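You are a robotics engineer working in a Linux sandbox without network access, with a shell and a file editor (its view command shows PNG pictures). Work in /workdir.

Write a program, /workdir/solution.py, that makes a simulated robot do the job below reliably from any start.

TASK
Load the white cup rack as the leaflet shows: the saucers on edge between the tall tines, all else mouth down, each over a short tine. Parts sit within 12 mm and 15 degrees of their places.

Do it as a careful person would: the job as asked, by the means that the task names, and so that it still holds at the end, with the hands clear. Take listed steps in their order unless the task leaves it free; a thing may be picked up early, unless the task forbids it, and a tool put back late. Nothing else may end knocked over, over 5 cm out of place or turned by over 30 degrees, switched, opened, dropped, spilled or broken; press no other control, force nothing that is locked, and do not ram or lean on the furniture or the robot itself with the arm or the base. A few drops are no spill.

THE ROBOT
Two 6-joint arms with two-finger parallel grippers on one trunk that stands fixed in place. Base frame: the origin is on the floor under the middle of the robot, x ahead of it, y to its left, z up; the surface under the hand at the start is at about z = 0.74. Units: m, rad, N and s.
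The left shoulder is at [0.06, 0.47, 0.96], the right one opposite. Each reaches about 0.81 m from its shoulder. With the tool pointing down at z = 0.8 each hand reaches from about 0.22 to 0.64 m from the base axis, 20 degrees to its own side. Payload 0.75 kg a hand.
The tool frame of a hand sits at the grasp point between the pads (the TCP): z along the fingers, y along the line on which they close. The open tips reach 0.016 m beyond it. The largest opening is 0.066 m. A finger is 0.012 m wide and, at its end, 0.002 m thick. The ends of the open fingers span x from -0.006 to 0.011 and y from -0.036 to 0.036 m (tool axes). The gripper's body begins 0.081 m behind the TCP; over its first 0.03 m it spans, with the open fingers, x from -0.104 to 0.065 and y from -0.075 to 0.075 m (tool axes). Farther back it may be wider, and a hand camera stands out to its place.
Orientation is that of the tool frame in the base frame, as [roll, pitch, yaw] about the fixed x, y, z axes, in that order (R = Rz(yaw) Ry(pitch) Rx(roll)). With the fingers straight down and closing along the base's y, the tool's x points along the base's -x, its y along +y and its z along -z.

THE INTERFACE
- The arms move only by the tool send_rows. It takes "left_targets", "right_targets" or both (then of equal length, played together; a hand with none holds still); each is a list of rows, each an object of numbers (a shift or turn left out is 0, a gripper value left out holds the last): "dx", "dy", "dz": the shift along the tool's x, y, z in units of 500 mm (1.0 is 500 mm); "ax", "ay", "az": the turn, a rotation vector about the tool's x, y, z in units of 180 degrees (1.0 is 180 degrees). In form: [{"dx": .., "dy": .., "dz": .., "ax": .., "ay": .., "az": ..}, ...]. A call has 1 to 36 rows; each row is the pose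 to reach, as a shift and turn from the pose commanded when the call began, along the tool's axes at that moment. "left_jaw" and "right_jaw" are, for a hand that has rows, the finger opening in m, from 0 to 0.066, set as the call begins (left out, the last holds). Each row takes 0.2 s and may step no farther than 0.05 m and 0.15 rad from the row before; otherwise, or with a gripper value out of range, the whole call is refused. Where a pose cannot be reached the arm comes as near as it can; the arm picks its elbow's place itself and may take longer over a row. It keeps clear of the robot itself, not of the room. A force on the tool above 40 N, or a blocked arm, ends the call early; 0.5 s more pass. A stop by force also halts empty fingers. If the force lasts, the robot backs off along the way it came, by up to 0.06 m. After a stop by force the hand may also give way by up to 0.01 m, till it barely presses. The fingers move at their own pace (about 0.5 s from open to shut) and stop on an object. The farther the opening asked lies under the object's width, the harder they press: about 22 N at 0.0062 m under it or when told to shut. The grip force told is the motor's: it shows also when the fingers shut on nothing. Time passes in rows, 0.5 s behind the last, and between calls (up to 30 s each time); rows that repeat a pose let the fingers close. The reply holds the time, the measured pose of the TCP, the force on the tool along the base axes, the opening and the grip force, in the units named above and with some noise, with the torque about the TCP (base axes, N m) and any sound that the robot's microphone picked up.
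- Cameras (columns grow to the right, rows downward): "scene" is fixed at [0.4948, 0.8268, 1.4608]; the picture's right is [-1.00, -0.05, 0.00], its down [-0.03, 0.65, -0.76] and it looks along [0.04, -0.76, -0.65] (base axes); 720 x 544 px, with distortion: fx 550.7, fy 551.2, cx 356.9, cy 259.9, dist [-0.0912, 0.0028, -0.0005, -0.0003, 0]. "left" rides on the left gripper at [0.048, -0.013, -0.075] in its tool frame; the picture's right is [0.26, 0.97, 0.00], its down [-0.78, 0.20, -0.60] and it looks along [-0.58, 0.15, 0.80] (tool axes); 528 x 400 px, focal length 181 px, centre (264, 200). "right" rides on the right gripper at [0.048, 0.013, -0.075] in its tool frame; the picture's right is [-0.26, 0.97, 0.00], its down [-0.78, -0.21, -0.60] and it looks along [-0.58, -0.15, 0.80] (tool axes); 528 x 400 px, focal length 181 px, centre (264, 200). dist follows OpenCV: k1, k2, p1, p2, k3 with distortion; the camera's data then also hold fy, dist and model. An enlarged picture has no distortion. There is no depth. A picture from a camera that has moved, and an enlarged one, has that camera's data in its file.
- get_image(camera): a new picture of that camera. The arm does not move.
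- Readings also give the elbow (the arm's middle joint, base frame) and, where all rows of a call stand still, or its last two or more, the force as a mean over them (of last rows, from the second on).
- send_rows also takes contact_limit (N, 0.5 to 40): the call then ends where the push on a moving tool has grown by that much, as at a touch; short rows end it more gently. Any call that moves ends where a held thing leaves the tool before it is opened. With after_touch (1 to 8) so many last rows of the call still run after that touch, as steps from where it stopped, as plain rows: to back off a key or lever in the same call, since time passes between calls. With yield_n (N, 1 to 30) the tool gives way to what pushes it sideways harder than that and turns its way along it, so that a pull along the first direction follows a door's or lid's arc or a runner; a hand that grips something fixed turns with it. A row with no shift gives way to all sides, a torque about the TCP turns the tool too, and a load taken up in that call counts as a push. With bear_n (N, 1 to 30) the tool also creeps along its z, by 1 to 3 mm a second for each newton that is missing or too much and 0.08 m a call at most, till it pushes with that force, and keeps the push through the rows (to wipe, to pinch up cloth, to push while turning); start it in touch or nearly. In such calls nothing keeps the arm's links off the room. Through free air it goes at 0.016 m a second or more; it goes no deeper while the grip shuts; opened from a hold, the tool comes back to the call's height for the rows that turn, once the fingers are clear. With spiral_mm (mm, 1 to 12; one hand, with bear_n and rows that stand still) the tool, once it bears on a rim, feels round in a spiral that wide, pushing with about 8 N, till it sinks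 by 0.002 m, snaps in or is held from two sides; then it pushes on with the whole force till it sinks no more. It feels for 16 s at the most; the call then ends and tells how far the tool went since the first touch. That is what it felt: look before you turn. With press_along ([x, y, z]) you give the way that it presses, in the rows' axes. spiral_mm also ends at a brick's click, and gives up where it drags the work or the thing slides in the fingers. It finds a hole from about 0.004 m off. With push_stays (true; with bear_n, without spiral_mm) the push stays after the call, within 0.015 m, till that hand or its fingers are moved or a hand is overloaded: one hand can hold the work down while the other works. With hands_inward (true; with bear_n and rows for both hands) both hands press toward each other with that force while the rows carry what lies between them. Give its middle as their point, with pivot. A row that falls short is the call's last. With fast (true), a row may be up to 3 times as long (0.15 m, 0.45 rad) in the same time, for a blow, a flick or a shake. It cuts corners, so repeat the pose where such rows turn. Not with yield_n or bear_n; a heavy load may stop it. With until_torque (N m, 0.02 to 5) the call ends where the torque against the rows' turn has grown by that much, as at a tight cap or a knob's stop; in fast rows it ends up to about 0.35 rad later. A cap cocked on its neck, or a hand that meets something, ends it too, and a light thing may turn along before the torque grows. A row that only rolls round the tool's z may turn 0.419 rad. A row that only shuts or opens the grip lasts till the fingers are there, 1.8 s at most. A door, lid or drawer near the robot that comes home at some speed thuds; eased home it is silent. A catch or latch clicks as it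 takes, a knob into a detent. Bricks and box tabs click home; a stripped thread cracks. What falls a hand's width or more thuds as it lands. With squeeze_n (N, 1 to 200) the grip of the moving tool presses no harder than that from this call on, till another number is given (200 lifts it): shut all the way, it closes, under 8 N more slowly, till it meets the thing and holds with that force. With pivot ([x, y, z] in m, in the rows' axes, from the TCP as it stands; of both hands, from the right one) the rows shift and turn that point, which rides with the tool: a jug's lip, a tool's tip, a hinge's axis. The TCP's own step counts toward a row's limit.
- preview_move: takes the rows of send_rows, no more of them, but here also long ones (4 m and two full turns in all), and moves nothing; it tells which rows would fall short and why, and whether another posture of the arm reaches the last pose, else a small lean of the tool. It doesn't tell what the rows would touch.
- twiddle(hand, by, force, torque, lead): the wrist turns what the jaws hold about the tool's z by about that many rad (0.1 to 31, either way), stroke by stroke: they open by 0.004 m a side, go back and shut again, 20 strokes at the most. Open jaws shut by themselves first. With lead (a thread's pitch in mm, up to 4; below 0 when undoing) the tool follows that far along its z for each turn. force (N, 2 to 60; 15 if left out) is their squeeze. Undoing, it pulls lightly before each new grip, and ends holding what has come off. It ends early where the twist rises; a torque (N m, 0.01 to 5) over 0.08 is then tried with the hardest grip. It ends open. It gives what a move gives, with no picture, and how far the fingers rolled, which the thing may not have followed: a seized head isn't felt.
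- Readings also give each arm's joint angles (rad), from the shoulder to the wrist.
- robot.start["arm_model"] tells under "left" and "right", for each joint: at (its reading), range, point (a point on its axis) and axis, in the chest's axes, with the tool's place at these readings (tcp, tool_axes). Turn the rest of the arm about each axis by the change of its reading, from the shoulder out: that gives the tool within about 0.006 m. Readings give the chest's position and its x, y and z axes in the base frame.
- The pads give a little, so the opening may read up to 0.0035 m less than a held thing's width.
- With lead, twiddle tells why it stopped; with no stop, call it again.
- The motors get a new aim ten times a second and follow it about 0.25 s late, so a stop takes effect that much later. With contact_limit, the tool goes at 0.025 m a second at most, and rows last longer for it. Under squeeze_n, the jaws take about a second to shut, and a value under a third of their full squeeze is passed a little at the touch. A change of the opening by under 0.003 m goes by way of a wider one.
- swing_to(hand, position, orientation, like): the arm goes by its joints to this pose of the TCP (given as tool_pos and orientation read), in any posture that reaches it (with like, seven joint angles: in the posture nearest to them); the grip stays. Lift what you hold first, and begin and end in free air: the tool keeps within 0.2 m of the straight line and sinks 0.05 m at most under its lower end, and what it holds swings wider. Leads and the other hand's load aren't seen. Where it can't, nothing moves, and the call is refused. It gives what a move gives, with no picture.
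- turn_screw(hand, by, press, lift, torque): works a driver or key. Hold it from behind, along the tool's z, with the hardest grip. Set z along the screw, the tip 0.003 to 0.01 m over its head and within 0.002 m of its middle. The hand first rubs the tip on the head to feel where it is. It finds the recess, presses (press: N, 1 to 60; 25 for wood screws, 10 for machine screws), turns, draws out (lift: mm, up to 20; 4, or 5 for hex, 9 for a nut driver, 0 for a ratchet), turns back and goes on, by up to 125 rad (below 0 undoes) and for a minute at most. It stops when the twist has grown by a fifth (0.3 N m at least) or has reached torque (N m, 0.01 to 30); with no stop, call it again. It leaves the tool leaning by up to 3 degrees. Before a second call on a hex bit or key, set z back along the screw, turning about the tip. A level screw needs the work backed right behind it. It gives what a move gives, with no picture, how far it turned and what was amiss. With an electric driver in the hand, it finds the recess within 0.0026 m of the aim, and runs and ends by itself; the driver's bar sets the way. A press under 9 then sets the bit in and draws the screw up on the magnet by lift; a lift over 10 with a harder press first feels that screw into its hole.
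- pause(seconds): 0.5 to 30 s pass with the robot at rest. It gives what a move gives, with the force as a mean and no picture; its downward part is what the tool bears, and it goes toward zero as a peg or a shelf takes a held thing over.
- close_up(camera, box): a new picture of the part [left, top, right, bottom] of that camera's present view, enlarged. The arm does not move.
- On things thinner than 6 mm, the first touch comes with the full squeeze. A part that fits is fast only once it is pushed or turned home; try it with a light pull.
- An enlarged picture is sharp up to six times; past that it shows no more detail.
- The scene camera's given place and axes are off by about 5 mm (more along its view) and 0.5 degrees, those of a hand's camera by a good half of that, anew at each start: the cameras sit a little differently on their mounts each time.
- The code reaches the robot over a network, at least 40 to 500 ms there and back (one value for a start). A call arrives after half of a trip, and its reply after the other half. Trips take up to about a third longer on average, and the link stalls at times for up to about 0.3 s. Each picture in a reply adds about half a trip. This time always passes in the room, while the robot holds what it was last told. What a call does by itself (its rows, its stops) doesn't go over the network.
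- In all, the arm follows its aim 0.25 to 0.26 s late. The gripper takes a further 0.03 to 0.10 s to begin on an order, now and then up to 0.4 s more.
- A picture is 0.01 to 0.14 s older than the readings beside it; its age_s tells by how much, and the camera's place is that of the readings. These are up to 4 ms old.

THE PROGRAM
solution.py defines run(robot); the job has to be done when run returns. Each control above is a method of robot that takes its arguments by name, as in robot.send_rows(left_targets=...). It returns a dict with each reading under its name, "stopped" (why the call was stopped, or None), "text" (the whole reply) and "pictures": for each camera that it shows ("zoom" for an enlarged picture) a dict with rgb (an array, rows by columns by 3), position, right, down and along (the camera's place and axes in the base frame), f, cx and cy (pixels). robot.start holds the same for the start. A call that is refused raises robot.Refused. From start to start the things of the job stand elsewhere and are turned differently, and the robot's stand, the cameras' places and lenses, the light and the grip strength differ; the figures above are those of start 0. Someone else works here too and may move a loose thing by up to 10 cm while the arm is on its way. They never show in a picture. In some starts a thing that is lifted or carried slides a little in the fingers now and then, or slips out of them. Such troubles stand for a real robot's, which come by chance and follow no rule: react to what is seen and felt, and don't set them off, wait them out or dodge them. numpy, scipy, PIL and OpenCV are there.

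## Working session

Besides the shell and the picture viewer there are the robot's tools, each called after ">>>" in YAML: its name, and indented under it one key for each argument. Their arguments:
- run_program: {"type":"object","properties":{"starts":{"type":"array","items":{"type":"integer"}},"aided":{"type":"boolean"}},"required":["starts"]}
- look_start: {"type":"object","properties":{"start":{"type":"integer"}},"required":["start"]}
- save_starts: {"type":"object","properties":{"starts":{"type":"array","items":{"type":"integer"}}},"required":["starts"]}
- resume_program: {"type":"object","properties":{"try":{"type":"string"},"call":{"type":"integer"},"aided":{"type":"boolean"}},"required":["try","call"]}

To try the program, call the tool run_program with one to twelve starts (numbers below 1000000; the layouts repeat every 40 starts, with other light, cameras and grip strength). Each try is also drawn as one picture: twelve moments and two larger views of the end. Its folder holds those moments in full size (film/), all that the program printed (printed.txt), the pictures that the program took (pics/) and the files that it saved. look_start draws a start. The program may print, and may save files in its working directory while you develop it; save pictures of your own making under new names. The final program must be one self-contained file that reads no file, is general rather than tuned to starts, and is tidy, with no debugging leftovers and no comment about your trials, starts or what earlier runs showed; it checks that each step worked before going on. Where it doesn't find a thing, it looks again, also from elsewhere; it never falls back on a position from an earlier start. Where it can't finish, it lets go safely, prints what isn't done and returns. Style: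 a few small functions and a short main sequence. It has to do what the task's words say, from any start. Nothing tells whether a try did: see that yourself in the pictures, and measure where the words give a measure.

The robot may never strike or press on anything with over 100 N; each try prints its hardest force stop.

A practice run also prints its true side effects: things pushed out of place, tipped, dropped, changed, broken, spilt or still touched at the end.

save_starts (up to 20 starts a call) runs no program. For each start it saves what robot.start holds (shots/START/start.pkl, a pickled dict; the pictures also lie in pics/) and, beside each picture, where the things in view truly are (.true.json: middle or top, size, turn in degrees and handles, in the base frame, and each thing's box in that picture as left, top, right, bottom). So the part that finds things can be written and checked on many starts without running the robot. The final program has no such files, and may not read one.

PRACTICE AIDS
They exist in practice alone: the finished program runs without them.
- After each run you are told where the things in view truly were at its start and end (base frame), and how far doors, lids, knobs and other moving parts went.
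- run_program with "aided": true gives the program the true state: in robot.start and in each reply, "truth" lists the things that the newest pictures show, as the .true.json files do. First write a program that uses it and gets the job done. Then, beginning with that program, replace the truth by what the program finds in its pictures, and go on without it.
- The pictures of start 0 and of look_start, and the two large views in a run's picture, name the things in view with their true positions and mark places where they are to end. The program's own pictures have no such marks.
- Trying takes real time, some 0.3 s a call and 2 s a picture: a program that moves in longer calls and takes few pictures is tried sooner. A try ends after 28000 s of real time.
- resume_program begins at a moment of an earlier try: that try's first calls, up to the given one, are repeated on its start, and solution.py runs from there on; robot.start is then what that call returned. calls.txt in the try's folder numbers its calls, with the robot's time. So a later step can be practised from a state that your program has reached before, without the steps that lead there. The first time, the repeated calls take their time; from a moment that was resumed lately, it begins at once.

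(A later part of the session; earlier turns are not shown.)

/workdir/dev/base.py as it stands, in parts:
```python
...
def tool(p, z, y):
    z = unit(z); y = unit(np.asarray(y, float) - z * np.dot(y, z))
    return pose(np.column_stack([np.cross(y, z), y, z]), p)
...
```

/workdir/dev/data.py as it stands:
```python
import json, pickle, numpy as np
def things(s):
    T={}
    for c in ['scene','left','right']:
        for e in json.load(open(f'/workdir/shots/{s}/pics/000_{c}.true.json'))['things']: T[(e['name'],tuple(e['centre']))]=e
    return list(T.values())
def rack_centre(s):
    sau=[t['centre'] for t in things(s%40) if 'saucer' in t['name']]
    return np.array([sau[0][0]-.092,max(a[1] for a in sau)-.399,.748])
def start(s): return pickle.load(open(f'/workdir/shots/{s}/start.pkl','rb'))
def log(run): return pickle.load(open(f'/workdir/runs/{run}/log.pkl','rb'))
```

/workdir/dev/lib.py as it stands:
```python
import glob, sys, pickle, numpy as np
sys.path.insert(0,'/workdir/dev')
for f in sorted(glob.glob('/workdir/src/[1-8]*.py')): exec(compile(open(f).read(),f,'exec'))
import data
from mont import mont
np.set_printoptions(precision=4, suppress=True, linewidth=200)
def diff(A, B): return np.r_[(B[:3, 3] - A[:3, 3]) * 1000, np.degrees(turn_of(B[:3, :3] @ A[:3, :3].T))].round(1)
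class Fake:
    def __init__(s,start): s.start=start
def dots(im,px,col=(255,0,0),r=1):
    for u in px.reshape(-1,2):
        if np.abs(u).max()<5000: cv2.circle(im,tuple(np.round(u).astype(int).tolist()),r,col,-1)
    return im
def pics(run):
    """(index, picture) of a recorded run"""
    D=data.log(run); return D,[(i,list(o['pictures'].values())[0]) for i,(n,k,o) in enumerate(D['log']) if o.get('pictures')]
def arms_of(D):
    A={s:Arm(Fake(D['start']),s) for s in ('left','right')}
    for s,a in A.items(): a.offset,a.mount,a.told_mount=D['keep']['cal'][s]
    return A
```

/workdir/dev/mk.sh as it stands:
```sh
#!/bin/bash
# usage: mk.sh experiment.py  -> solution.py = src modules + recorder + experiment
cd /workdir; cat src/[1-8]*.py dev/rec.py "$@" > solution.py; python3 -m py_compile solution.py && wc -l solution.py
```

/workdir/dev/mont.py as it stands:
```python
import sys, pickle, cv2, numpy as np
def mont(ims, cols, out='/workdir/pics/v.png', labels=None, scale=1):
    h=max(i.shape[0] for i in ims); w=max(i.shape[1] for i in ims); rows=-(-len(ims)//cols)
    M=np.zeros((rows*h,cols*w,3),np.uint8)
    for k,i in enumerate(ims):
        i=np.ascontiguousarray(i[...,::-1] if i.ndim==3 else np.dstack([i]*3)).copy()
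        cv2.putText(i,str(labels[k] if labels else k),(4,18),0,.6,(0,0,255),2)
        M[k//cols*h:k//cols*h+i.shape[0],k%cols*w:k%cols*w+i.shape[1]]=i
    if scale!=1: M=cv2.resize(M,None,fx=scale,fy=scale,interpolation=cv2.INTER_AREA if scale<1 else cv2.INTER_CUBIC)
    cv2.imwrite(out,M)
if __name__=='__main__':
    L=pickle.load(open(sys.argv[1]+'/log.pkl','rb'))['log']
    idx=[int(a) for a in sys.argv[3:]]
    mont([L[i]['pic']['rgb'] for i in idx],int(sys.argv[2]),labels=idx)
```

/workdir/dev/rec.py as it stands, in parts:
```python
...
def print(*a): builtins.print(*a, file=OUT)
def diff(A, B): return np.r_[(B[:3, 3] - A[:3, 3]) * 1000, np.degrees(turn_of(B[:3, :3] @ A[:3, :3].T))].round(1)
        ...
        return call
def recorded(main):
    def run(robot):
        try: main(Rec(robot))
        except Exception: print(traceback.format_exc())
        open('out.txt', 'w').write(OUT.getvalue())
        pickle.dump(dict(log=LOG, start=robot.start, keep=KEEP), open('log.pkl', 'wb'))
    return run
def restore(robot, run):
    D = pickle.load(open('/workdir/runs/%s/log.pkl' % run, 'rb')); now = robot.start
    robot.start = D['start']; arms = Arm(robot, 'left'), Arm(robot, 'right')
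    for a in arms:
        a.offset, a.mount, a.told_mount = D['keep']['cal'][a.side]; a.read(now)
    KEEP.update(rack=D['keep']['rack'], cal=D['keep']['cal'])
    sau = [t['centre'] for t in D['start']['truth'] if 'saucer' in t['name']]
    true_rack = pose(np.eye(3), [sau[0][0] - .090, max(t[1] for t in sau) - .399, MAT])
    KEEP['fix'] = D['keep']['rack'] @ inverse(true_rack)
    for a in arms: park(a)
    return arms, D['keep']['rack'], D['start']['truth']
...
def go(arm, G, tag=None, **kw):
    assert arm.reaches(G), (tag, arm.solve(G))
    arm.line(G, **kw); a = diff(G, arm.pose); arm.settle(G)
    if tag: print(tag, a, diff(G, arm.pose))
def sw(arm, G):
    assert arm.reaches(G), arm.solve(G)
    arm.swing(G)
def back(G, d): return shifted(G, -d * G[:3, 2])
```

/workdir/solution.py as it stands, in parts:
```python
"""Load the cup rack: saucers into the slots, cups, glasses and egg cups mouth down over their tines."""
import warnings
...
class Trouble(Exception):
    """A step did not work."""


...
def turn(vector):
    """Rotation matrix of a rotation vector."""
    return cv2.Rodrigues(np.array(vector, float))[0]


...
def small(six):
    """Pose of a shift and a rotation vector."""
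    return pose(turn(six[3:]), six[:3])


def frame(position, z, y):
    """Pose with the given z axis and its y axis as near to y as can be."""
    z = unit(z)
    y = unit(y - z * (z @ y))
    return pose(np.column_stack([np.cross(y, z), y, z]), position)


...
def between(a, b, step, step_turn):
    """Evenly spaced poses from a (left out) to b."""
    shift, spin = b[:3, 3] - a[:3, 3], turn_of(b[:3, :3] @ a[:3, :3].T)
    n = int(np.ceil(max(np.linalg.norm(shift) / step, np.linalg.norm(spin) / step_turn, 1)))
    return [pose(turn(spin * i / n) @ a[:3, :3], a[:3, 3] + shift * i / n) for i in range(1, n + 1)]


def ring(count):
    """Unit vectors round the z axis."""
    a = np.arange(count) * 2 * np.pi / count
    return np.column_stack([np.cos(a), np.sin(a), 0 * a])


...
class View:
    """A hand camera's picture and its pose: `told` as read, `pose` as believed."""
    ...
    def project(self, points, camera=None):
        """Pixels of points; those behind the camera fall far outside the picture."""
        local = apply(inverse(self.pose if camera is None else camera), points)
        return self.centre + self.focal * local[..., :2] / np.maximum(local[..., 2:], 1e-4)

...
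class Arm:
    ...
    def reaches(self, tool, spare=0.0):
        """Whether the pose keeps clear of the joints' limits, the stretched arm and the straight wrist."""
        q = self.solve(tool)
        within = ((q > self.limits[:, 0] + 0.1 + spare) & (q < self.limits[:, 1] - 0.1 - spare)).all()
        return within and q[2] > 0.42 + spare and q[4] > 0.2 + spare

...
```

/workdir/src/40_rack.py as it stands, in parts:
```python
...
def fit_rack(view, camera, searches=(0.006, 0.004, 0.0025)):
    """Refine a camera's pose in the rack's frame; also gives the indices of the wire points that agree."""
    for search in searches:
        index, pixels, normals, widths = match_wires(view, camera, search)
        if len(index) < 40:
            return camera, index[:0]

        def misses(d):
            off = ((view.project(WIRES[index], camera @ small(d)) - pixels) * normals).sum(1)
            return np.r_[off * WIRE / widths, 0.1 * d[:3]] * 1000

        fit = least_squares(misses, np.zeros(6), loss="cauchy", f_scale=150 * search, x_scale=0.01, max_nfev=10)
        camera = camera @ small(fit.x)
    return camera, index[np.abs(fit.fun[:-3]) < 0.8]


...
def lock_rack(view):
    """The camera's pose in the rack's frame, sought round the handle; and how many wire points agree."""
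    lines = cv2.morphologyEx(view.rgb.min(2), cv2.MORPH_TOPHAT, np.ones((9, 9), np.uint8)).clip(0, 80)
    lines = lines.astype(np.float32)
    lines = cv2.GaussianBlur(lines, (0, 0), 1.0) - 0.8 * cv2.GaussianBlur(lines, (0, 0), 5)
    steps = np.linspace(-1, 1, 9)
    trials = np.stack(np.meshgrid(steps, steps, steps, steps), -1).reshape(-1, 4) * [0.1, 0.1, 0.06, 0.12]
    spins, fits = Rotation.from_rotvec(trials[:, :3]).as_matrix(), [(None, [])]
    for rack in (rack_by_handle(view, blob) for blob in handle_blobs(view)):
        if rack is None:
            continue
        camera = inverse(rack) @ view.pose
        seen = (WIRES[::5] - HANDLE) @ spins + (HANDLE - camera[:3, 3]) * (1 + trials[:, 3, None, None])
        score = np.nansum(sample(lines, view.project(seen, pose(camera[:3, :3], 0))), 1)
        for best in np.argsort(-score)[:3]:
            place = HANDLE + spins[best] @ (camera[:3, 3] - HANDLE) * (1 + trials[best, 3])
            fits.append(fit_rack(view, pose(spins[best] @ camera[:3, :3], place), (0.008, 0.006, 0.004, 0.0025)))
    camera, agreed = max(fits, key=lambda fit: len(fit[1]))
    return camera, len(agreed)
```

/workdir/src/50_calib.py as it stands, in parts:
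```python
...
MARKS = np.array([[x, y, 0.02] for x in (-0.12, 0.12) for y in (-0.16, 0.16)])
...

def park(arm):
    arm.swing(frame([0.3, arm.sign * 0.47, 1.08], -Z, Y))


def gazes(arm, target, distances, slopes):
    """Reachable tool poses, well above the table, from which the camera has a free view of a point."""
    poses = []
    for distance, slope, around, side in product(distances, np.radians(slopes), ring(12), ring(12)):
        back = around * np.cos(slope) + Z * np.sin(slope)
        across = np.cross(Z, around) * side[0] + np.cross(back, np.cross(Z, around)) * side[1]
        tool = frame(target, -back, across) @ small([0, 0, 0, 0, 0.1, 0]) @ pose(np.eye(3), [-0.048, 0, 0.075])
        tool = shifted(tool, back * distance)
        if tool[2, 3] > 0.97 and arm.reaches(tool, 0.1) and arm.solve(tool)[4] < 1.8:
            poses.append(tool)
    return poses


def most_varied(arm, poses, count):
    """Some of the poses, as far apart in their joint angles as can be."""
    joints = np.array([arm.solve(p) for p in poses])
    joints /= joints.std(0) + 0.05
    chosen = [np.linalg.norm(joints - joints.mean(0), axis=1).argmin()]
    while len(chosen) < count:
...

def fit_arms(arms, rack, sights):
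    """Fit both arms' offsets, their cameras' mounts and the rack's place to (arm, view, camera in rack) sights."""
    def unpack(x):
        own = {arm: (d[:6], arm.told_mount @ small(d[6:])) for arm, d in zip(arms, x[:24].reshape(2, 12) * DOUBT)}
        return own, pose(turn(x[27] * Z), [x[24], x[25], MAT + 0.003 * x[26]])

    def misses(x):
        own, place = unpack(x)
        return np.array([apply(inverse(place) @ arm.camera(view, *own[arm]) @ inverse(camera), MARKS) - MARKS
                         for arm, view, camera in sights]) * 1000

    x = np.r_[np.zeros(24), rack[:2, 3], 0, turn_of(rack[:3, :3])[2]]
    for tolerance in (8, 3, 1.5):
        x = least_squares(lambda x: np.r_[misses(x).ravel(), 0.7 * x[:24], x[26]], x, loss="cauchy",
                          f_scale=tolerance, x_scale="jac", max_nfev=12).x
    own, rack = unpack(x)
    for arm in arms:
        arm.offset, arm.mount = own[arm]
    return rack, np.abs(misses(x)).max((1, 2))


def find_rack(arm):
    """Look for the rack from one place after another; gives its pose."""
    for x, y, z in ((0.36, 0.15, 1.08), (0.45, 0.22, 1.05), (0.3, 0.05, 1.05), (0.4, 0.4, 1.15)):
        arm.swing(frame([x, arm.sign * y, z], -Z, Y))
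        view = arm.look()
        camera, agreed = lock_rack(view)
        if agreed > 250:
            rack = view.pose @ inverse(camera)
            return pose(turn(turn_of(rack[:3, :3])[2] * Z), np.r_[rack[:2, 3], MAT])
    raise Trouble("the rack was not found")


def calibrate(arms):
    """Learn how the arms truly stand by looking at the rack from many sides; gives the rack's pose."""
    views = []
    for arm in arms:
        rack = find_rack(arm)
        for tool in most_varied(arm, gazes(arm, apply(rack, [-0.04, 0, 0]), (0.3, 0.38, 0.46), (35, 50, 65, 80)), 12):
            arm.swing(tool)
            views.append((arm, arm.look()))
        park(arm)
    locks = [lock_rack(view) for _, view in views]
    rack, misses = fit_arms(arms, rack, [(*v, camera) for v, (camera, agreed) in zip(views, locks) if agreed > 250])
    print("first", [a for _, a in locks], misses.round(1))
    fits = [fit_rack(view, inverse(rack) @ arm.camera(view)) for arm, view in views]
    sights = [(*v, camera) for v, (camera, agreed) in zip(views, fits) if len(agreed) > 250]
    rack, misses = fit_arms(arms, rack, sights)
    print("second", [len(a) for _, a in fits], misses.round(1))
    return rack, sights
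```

View /workdir/pics/v.png

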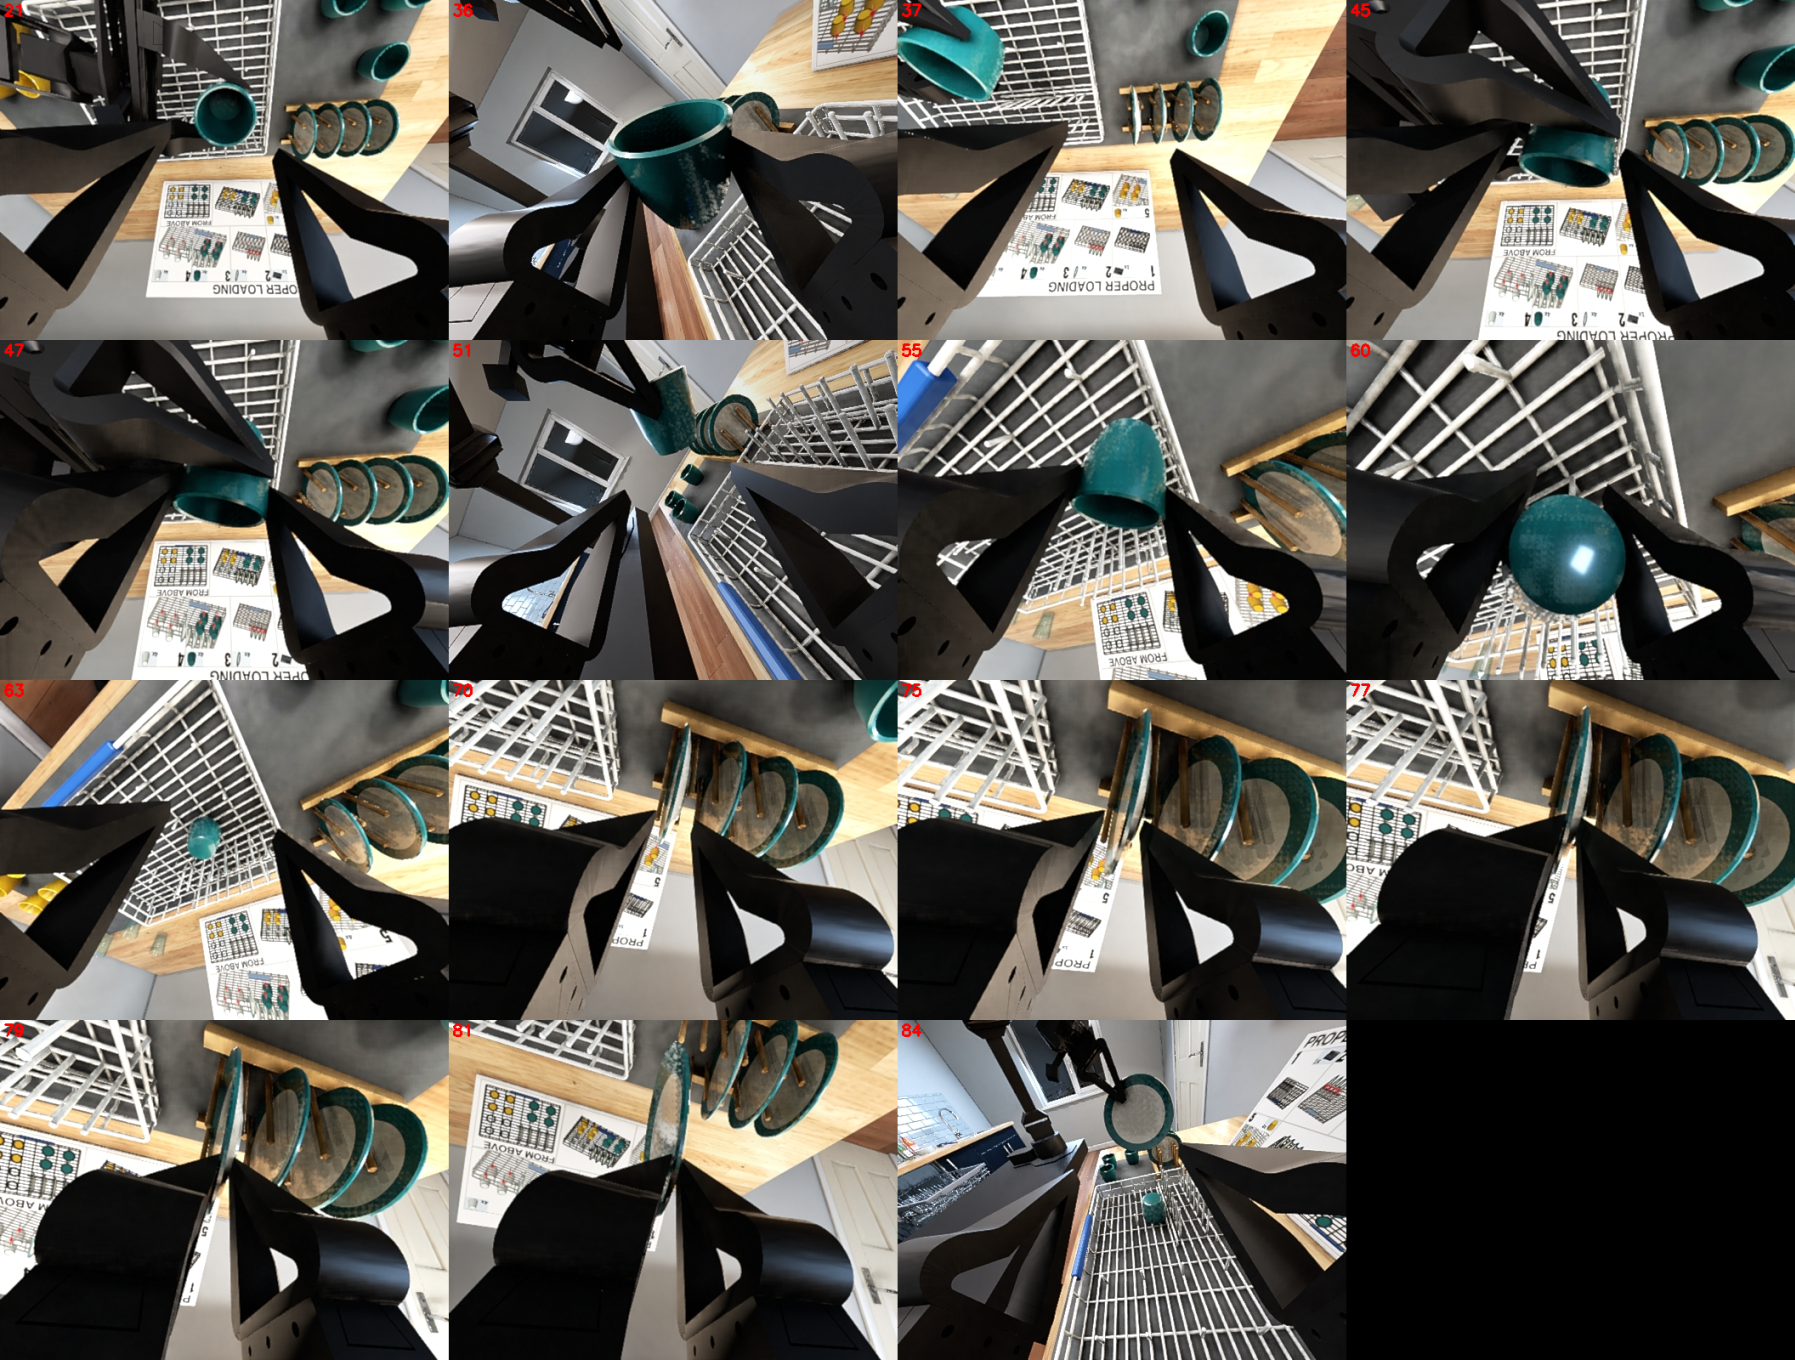

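```bash
cd /workdir
cat > src/10_geom.py <<'E'
"""Load the cup rack: saucers into the slots, cups, glasses and egg cups mouth down over their tines."""
from itertools import product

import cv2
import numpy as np
from scipy.optimize import least_squares
from scipy.spatial import cKDTree
from scipy.spatial.transform import Rotation

X, Y, Z = np.eye(3)


class Trouble(Exception):
    """A step did not work."""


# ---------------------------------------------------------------- geometry; most of it works on stacks, too

def length(v):
    return np.linalg.norm(v, axis=-1)


def unit(v):
    return np.asarray(v) / length(v)[..., None]


def turn(vector):
    """Rotation matrix of a rotation vector."""
    vector = np.array(vector, float)
    return Rotation.from_rotvec(vector.reshape(-1, 3)).as_matrix().reshape(vector.shape + (3,))


def turn_of(matrix):
    return Rotation.from_matrix(matrix).as_rotvec()


def angle(a, b):
    return np.arccos(np.clip((unit(a) * unit(b)).sum(-1), -1, 1))


def pose(rotation, position=(0, 0, 0)):
    out = np.zeros(np.broadcast_shapes(np.shape(rotation)[:-2], np.shape(position)[:-1]) + (4, 4))
    out[..., :3, :3], out[..., :3, 3], out[..., 3, 3] = rotation, position, 1
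    return out


def spun(axis, angles):
    """Poses turned about an axis."""
    return pose(turn(np.multiply.outer(angles, axis)))


def small(six):
    """Pose of a shift and a rotation vector."""
    return pose(turn(six[..., 3:]), six[..., :3])


def frame(position, z, y):
    """Pose with the given z axis and its y axis as near to y as can be."""
    z, y = np.broadcast_arrays(unit(z), y)
    x = unit(np.cross(y, z))
    return pose(np.stack([x, np.cross(z, x), z], -1), position)


def shifted(where, by):
    return pose(where[..., :3, :3], where[..., :3, 3] + by)


def backed(tool, by):
    """A tool pose drawn back along its fingers."""
    return shifted(tool, -by * tool[..., :3, 2])


def apply(where, points):
    origin = where[..., :3, 3] if np.ndim(points) == 1 else where[..., None, :3, 3]
    return np.asarray(points) @ np.swapaxes(where[..., :3, :3], -1, -2) + origin


def inverse(where):
    return np.linalg.inv(where)


def between(a, b, step, step_turn):
    """Evenly spaced poses from a (left out) to b."""
    shift, spin = b[:3, 3] - a[:3, 3], turn_of(b[:3, :3] @ a[:3, :3].T)
    count = int(np.ceil(max(length(shift) / step, length(spin) / step_turn, 1)))
    share = np.arange(1, count + 1)[:, None] / count
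    return pose(turn(spin * share) @ a[:3, :3], a[:3, 3] + shift * share)


def circle(count):
    return np.arange(count) * 2 * np.pi / count


def ring(count):
    """Unit vectors round the z axis."""
    return np.column_stack([np.cos(circle(count)), np.sin(circle(count)), np.zeros(count)])


def segment(a, b, spacing):
    return np.linspace(a, b, int(length(np.subtract(b, a)) / spacing) + 2)


def box(low, high, spacing):
    """Points on the faces of a box."""
    points = np.array(list(product(*(segment([a], [b], spacing)[:, 0] for a, b in zip(low, high)))))
    return points[(np.isclose(points, low) | np.isclose(points, high)).any(1)]
E
cat > src/25_hand.py <<'E'

# ---------------------------------------------------------------- the gripper's shape

OPEN = 0.066
PAD = np.array([0.0025, 0, 0.008])  # middle of the pads in the tool's frame
FINGER = np.array([[16, -3, 8, 0, 2.5], [0, -6, 11, 0.5, 9], [-20, -13, 17, 2, 19], [-40, -22, 27, 3, 29],
                   [-50, -26, 31, 4, 30], [-76, -19, 22, 6, 28]]) / 1000  # z, x from and to, y inside and outside
BODY_BOXES = np.array([[[-22, -77, -102], [24, 77, -77]], [[24, -26, -94], [58, 26, -73]],
                       [[-36, -24, -230], [24, 24, -102]], [[-111, -22, -142], [-36, 22, -96]]]) / 1000
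BODY = np.vstack([box(low, high, 0.011) for low, high in BODY_BOXES])


def finger_points():
    """Points on the surface of a finger whose inner face lies at y = 0."""
    points = []
    for z in np.r_[np.arange(0.016, -0.03, -0.005), np.arange(-0.036, -0.077, -0.008)]:
        left, right, inner, outer = (np.interp(-z, -FINGER[:, 0], column) for column in FINGER.T[1:])
        corners = np.array([[left, inner, z], [right, inner, z], [right, outer, z], [left, outer, z]])
        points += [segment(a, b, 0.007)[1:] for a, b in zip(corners, np.roll(corners, 1, 0))]
    return np.vstack(points)


FINGER_POINTS = finger_points()


def fingers(opening):
    return [(FINGER_POINTS + Y * opening / 2) * [1, side, 1] for side in (1, -1)]


def gripper(opening):
    return np.vstack(fingers(opening) + [BODY])
E
cat > src/30_arm.py <<'E'

# ---------------------------------------------------------------- arms

UPPER_ARM, FOREARM, HAND, ELBOW_BEND = 0.30594, 0.3, 0.1997, 0.1974
PLAY = np.array([0.0035, 0.0, 0.008, 0.005, 0.005, 0.004])  # by which friction holds each joint back
JOINT_STEP = np.array([0.06, 0.06, 0.08, 0.12, 0.12, 0.13])


class Arm:
    """One arm. Its poses are true ones: the joint readings corrected by the calibrated offsets."""

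    def __init__(self, robot, side):
        self.robot, self.side, self.sign = robot, side, 1 if side == "left" else -1
        model = robot.start["arm_model"][side]
        self.shoulder = np.add(robot.start["chest position"], model["point"][1])
        self.limits = np.delete(model["range"], 2, 0) + [0.12, -0.12]
        self.limits[2, 0], self.limits[4] = 0.42, (0.25, 1.9)  # neither a straight elbow nor a straight wrist
        self.offset = np.zeros(6)
        self.read(robot.start)
        self.aim, self.way, self.trim = self.reading.copy(), np.zeros(6), np.zeros(6)
        self.told_mount = self.mount = inverse(self.forward(self.reading)) @ View(robot.start["pictures"][side]).told

    def forward(self, q):
        """Tool pose at these joint angles."""
        q = np.asarray(q).T
        waist = shifted(spun(Z, -self.sign * q[0]), self.shoulder)
        elbow = waist @ spun(Y, q[1] + ELBOW_BEND) @ pose(np.eye(3), UPPER_ARM * Z)
        wrist = elbow @ spun(Y, q[2] - ELBOW_BEND) @ pose(np.eye(3), FOREARM * Z)
        return backed(wrist @ spun(Z, -self.sign * q[3]) @ spun(Y, q[4]) @ spun(Z, -self.sign * q[5]), -HAND)

    def solve(self, tool):
        """Joint angles for a tool pose, the elbow up and the wrist bent the usual way."""
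        wrist = backed(tool, HAND)[..., :3, 3] - self.shoulder
        far, heading, slope = length(wrist), np.arctan2(wrist[..., 1], wrist[..., 0]), angle(wrist, Z)
        upper = slope - np.arccos(np.minimum(1, (UPPER_ARM ** 2 + far ** 2 - FOREARM ** 2) / (2 * UPPER_ARM * far)))
        lower = slope + np.arccos(np.minimum(1, (FOREARM ** 2 + far ** 2 - UPPER_ARM ** 2) / (2 * FOREARM * far)))
        m = spun(Y, -lower) @ spun(Z, -heading) @ tool
        return np.stack([-self.sign * heading, upper - ELBOW_BEND, lower - upper + ELBOW_BEND,
                         -self.sign * np.arctan2(m[..., 1, 2], m[..., 0, 2]), np.arccos(m[..., 2, 2].clip(-1, 1)),
                         -self.sign * np.arctan2(m[..., 2, 1], -m[..., 2, 0])], -1)

    def ease(self, *tools):
        """By how much the joints keep off their limits on a short way through these poses; below 0 if they do not."""
        q = np.array([self.solve(tool) for tool in tools])
        room = np.minimum(q - self.limits[:, 0], self.limits[:, 1] - q).min((0, -1))
        return np.where(np.ptp(q, axis=0).max(-1) < 1.5, room, -1)

    def read(self, reply):
        self.reply, self.width = reply, reply[self.side + "_width"]
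        self.reading = np.delete(reply[self.side + "_joint angles"], 2)

    @property
    def joints(self):
        return self.reading + self.offset

    @property
    def pose(self):
        return self.forward(self.joints)

    def lead(self, q):
        """The command that brings the joints to q: it leads them on their present way, most when lifting."""
        reach = length((self.forward(q)[:3, 3] - self.shoulder)[:2])
        aim = q - self.offset + self.trim + PLAY * self.way
        aim[1:3] += [-0.015 - 0.045 * reach if self.way[1] < 0 else -0.007, -0.004]
        aim[2] = max(aim[2], 0.3)
        return aim

    def follow(self, path, jaw=None):
        """Send the arm along these true joint angles."""
        poses, last = [self.forward(self.aim)], self.joints
        for q in path:
            moving = np.abs(q - last) > 0.004
            self.way, last = np.where(moving, np.sign(q - last), self.way), np.where(moving, q, last)
            self.aim = self.lead(q)
            poses += list(between(poses[-1], self.forward(self.aim), 0.048, 0.145))
        self.send(poses + poses[-1:], jaw)

    def send(self, poses, jaw=None):
        """Command these poses; the first is the one commanded last."""
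        for first in range(0, len(poses) - 1, 36):
            steps = inverse(poses[first]) @ poses[first + 1:first + 37]
            rows = [dict(zip(("dx", "dy", "dz", "ax", "ay", "az"), row))
                    for row in np.column_stack([steps[:, :3, 3] / 0.5, turn_of(steps[:, :3, :3]) / np.pi]).tolist()]
            order = {self.side + "_targets": rows} | ({} if jaw is None else {self.side + "_jaw": float(jaw)})
            self.read(self.robot.send_rows(**order))
            if self.reply["stopped"]:
                self.aim, self.way, self.trim = self.reading.copy(), np.zeros(6), np.zeros(6)
                raise Trouble(f"the {self.side} arm was stopped: {self.reply['stopped']}")

    def line(self, goal, step=0.02):
        """Move the tool straight to a pose."""
        self.follow(self.solve(between(self.pose, goal, step, step * 3.5)))

    def swing(self, *postures, jaw=None):
        """Move joint by joint through these postures."""
        self.trim = np.zeros(6)
        self.follow(joint_path(self.joints, *postures), jaw)

    def miss(self, goal):
        return length(goal[:3, 3] - self.pose[:3, 3])

    def settle(self, goal, within=0.002, tries=3):
        """Trim the command until the tool stands at a pose that it is close to."""
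        q = self.solve(goal)
        for _ in range(tries):
            if self.miss(goal) < within:
                break
            before, self.trim = self.forward(self.aim), self.trim + 0.7 * (q - self.joints)
            self.aim = self.lead(q)
            self.send([before, *between(before, self.forward(self.aim), 0.048, 0.145)])

    def jaw(self, opening, rest=4):
        self.send([self.forward(self.aim)] * (rest + 1), opening)

    def camera(self, view, offset=None, mount=None):
        """True pose of the hand's camera when a picture was taken."""
        q = self.solve(view.told @ inverse(self.told_mount))
        return self.forward(q + (self.offset if offset is None else offset)) @ (self.mount if mount is None else mount)

    def look(self, box=None):
        """A picture of the hand's camera, or an enlarged part of it."""
        if box is None:
            view = View(self.robot.get_image(camera=self.side)["pictures"][self.side])
        else:
            view = View(self.robot.close_up(camera=self.side, box=box)["pictures"]["zoom"])
        view.pose = self.camera(view)
        return view


def joint_path(*postures):
    """Small, even steps of the joints from the first posture (left out) through the others."""
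    return np.vstack([np.linspace(a, b, int(np.abs((b - a) / JOINT_STEP).max()) + 2)[1:]
                      for a, b in zip(postures, postures[1:])])
E
python3 - <<'E'
s=open('src/50_calib.py').read()
i=s.index('def park'); j=s.index('def fit_arms')
s=s[:i]+'''def park(arm):
    arm.swing(arm.solve(frame([0.3, arm.sign * 0.47, 1.08], -Z, Y)))


def gazes(arm, target, distances, slopes, lowest):
    """Reachable tool poses, no lower than a height, from which the camera has a free view of a point."""
    distance, slope, around, roll = np.array(list(product(distances, np.radians(slopes), circle(16), circle(12)))).T
    eyes = shifted(spun(Z, around) @ spun(Y, -np.pi / 2 - slope) @ spun(Z, roll), target)
    tools = backed(eyes, distance[:, None]) @ pose(turn(0.1 * Y)) @ pose(np.eye(3), -arm.mount[:3, 3])
    return tools[(tools[:, 2, 3] > lowest) & (arm.ease(tools) > 0.1)]


def most_varied(postures, count):
    """Some of the postures, as far apart as can be."""
    scaled = postures / (postures.std(0) + 0.05)
    chosen = [length(scaled - scaled.mean(0)).argmin()]
    while len(chosen) < count:
        chosen.append(length(scaled[:, None] - scaled[chosen]).min(1).argmax())
    return sorted(postures[chosen], key=lambda q: q[5])


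'''+s[j:]
s=s.replace('''    def misses(x):
        own, place = unpack(x)
        return np.array([apply(inverse(place) @ arm.camera(view, *own[arm]) @ inverse(camera), MARKS) - MARKS
                         for arm, view, camera in sights]) * 1000
''','''    def misses(x):
        own, place = unpack(x)
        racks = [arm.forward(joints[arm] + own[arm][0]) @ own[arm][1] @ seen[arm] for arm in arms]
        return (apply(inverse(place) @ np.vstack(racks), MARKS) - MARKS) * 1000
''').replace('''    x = np.r_[np.zeros(24)''','''    joints = {arm: arm.solve([view.told for view, _ in sights[arm]] @ inverse(arm.told_mount)) for arm in arms}
    seen = {arm: inverse([camera for _, camera in sights[arm]]) for arm in arms}
    x = np.r_[np.zeros(24)''').replace("to (arm, view, camera in rack) sights","to each arm's (view, camera in rack)")
s=s.replace("arm.swing(frame([x, arm.sign * y, z], -Z, Y))","arm.swing(arm.solve(frame([x, arm.sign * y, z], -Z, Y)))")
i=s.index('def calibrate')
s=s[:i]+'''def calibrate(arms):
    """Learn how the arms truly stand by looking at the rack from many sides; gives the rack's pose."""
    views = {arm: [] for arm in arms}
    for arm in arms:
        rack = find_rack(arm)
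        tools = gazes(arm, apply(rack, [-0.04, 0, 0]), (0.32, 0.39, 0.46), (35, 50, 65, 80), 0.99)
        for posture in most_varied(arm.solve(tools), 12):
            arm.swing(posture)
            views[arm].append(arm.look())
        park(arm)
    for sight in (lambda arm, view: lock_rack(view), lambda arm, view: fit_rack(view, inverse(rack) @ arm.camera(view))):
        sights = {arm: [(view, camera) for view in views[arm] for camera, agreed in [sight(arm, view)] if agreed > 250]
                  for arm in arms}
        rack, misses = fit_arms(arms, rack, sights)
        print(misses.round(1))
    return rack
'''
s=s.replace("small(d[6:])","small(d[6:])")
open('src/50_calib.py','w').write(s)
s=open('src/40_rack.py').read()
s=s.replace("also gives the indices of the wire points that agree","also gives how many wire points agree").replace("return camera, index[:0]","return camera, 0").replace("return camera, index[np.abs(fit.fun[:-3]) < 0.8]","return camera, (np.abs(fit.fun[:-3]) < 0.8).sum()")
s=s.replace("[(None, [])]","[(None, 0)]").replace('''    camera, agreed = max(fits, key=lambda fit: len(fit[1]))
    return camera, len(agreed)''','''    return max(fits, key=lambda fit: fit[1])''').replace("pose(camera[:3, :3], 0)","pose(camera[:3, :3])").replace("Rotation.from_rotvec(trials[:, :3]).as_matrix()","turn(trials[:, :3])")
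open('src/40_rack.py','w').write(s)
s=open('dev/rec.py').read()
s=s.replace("assert arm.reaches(G), (tag","assert arm.ease(G) > 0, (tag").replace('''    assert arm.reaches(G), arm.solve(G)
    arm.swing(G)''','''    assert arm.ease(G) > 0, arm.solve(G)
    arm.swing(arm.solve(G))''').replace("a.read(now)","a.read(now); a.aim = a.reading.copy()")
s=s.replace("def recorded(main):","def keep_cal(arms, rack): KEEP.update(rack=rack, cal={a.side: (a.offset, a.mount, a.told_mount) for a in arms})\ndef recorded(main):")
open('dev/rec.py','w').write(s)
E
cat > dev/e7.py <<'E'
@recorded
def run(robot):
    arms = L, R = Arm(robot, 'left'), Arm(robot, 'right')
    for a in arms: park(a)
    t = time.time(); rack = calibrate(arms); keep_cal(arms, rack)
    print('time', time.time() - t, robot.t, robot.n, rack[:3, 3], turn_of(rack[:3, :3]))
    for a in arms: print(np.degrees(a.offset).round(2), diff(np.eye(4), inverse(a.told_mount) @ a.mount))
    KEEP['tags'] = tags = {}; seen = {}
    def snap(a, tag, box=None):
        v = a.look(box); tags[robot.n - 1] = (a.side, tag)
        for t in robot.truth: seen[(t['name'], tuple(t['centre']))] = t
        return v
    for a in arms:
        for x, y, z, tilt in ((.36, .5, 1.08, 0), (.52, .5, 1.05, 20), (.5, .25, 1.05, 20), (.36, .25, 1.08, 0)):
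            sw(a, frame([x, a.sign * y, z], turn(-np.radians(tilt) * Y) @ -Z, Y)); snap(a, 'survey')
        things = [t for t in seen.values() if t['name'] == 'shot glass'] if a is R else []
        for name in (('egg cup',) if a is R else ('espresso cup', 'espresso saucer')):
            things += [t for t in seen.values() if t['name'] == name][:1]
        for t in things:
            c = np.array(t['centre']); T = gazes(a, c, (.24, .3), (35, 45, 55, 65, 75), .93)
            T = T[T[:, 0, 3] < np.where(np.abs(T[:, 1, 3] - rack[1, 3]) < .3, rack[0, 3] + .12, 9)]
            q = a.solve(T); cost = np.abs(q[:, 5]) + .3 * np.abs(q[:, 3]) + 10 * length(T[:, :3, 3] - c)
            first = cost.argmin(); ang = angle(T[:, :3, 2], T[first, :3, 2])
            for i in (first, (cost + 10 * np.abs(ang - .6)).argmin()):
                up = a.joints.copy(); up[1] -= .12; up2 = q[i].copy(); up2[1] -= .12
                a.swing(up, up2, q[i]); v = a.look() if 0 else None
                cam = a.pose @ a.mount; l = apply(inverse(cam), c); u = np.array([264, 200]) + 180.8 * l[:2] / l[2]
                u = np.clip(u, [88, 67], [440, 333]); snap(a, t['name'], np.r_[u - [88, 66.67], u + [88, 66.67]].tolist())
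        up = a.joints.copy(); up[1] -= .15; a.swing(up); park(a)
    KEEP['seen'] = list(seen.values())
    print([(n, o['stopped']) for n, k, o in LOG if o['stopped']], robot.t, robot.n)
E
dev/mk.sh dev/e7.py; cd dev; python3 -c "
from lib import *
D=data.log('009_start1'); A=arms_of(D); a=A['left']
q=np.random.rand(5,6)*.5+[0,0,1,0,1,0]; print(np.abs(a.solve(a.forward(q))-q).max(), a.pose[:3,3], D['start']['left_tool_pos'], len(gripper(.06)))
T=gazes(a,np.array([.4,0,.75]),(0.32, 0.39, 0.46), (35, 50, 65, 80), 0.99); print(len(T)); print(np.array(most_varied(a.solve(T),12)))
v=View(D['start']['pictures']['left']); print(v.project(np.array([.4,0,.75]),T[0]@a.mount), v.project(np.array([.4,0,.75]),T[77]@a.mount))
im=v.rgb.copy(); dots(im,v.project(gripper(.066),a.mount)); mont([im],1,scale=1.5)
"
```

```text
580 solution.py
1.1102230246251565e-15 [0.3309 0.1176 1.0281] [0.3336, 0.1203, 1.0276] 1376
307
[[ 1.1628  0.6721  0.5842 -0.2278  1.7875 -2.701 ]
 [ 1.6307 -0.2358  2.1186 -0.7941  1.0325 -2.638 ]
 [ 0.0711 -0.0314  2.0553  0.9607  1.187  -2.4154]
 [ 0.4847 -0.6614  2.6351  0.9624  0.5604 -2.3788]
 [ 0.1189  0.6301  1.0552  0.8267  1.7002 -1.838 ]
 [ 0.787  -0.1615  2.0236  0.2689  0.7063 -1.0505]
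 [ 0.9841  0.1917  1.3865 -0.0691  1.2339  0.2107]
 [ 1.7947  0.6622  1.0549 -0.8606  1.7386  0.7821]
 [ 1.2114 -0.7082  2.6348 -0.6567  0.4597  1.4054]
 [ 1.8105 -0.1769  2.2464 -0.997   1.1011  2.4123]
 [ 0.2689 -0.1756  2.0209  0.7847  1.1024  2.6192]
 [ 0.7988  0.7573  0.637   0.2009  1.715   2.8032]]
[259.6866  89.3042] [259.6866  89.3042]
```

View /workdir/pics/v.png

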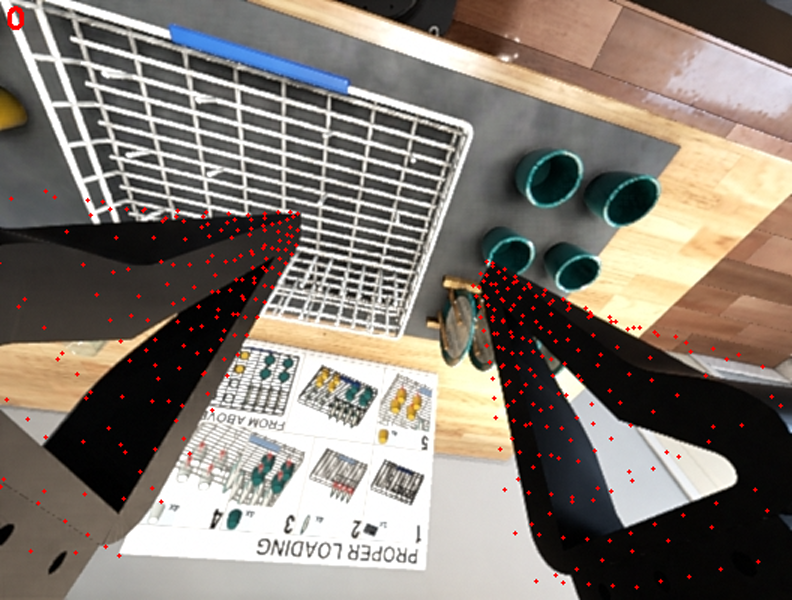

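```bash
cd /workdir/dev; python3 -c "
from lib import *
D=data.log('009_start1'); A=arms_of(D)
for cx,cy in ((.428,-.05),(.428,.05),(.528,-.1),(.528,.05),(.578,0)):
  for a in A.values():
    T=gazes(a,np.array([cx-.04,cy,.75]),(0.32, 0.39, 0.46), (35, 50, 65, 80), 0.99); Q=most_varied(a.solve(T),12)
    P=apply(a.forward(joint_path(*Q)),gripper(.066)[::5]).reshape(-1,3)
    near=P[(np.abs(P[:,1]-cy)<.25)&(P[:,2]<1.03)]
    print(cx,cy,a.side,len(T),P[:,2].min().round(3),(near[:,0].max()-cx).round(3),P[:,0].min().round(2),(P[:,1]*a.sign).min().round(2),len(joint_path(*Q)))
"
```

```text
0.428 -0.05 left 251 0.959 0.144 -0.09 -0.14 162
0.428 -0.05 right 382 0.929 0.154 -0.1 -0.1 209
0.428 0.05 left 390 0.93 0.149 -0.11 -0.1 219
0.428 0.05 right 243 0.962 0.149 -0.1 -0.14 161
0.528 -0.1 left 136 0.947 0.06 0.0 -0.17 153
0.528 -0.1 right 329 0.93 0.055 0.01 -0.1 201
0.528 0.05 left 274 0.934 0.057 -0.0 -0.11 224
0.528 0.05 right 172 0.931 0.062 0.0 -0.16 162
0.578 0 left 174 0.932 0.003 0.05 -0.12 177
0.578 0 right 175 0.929 -0.003 0.06 -0.11 175
```

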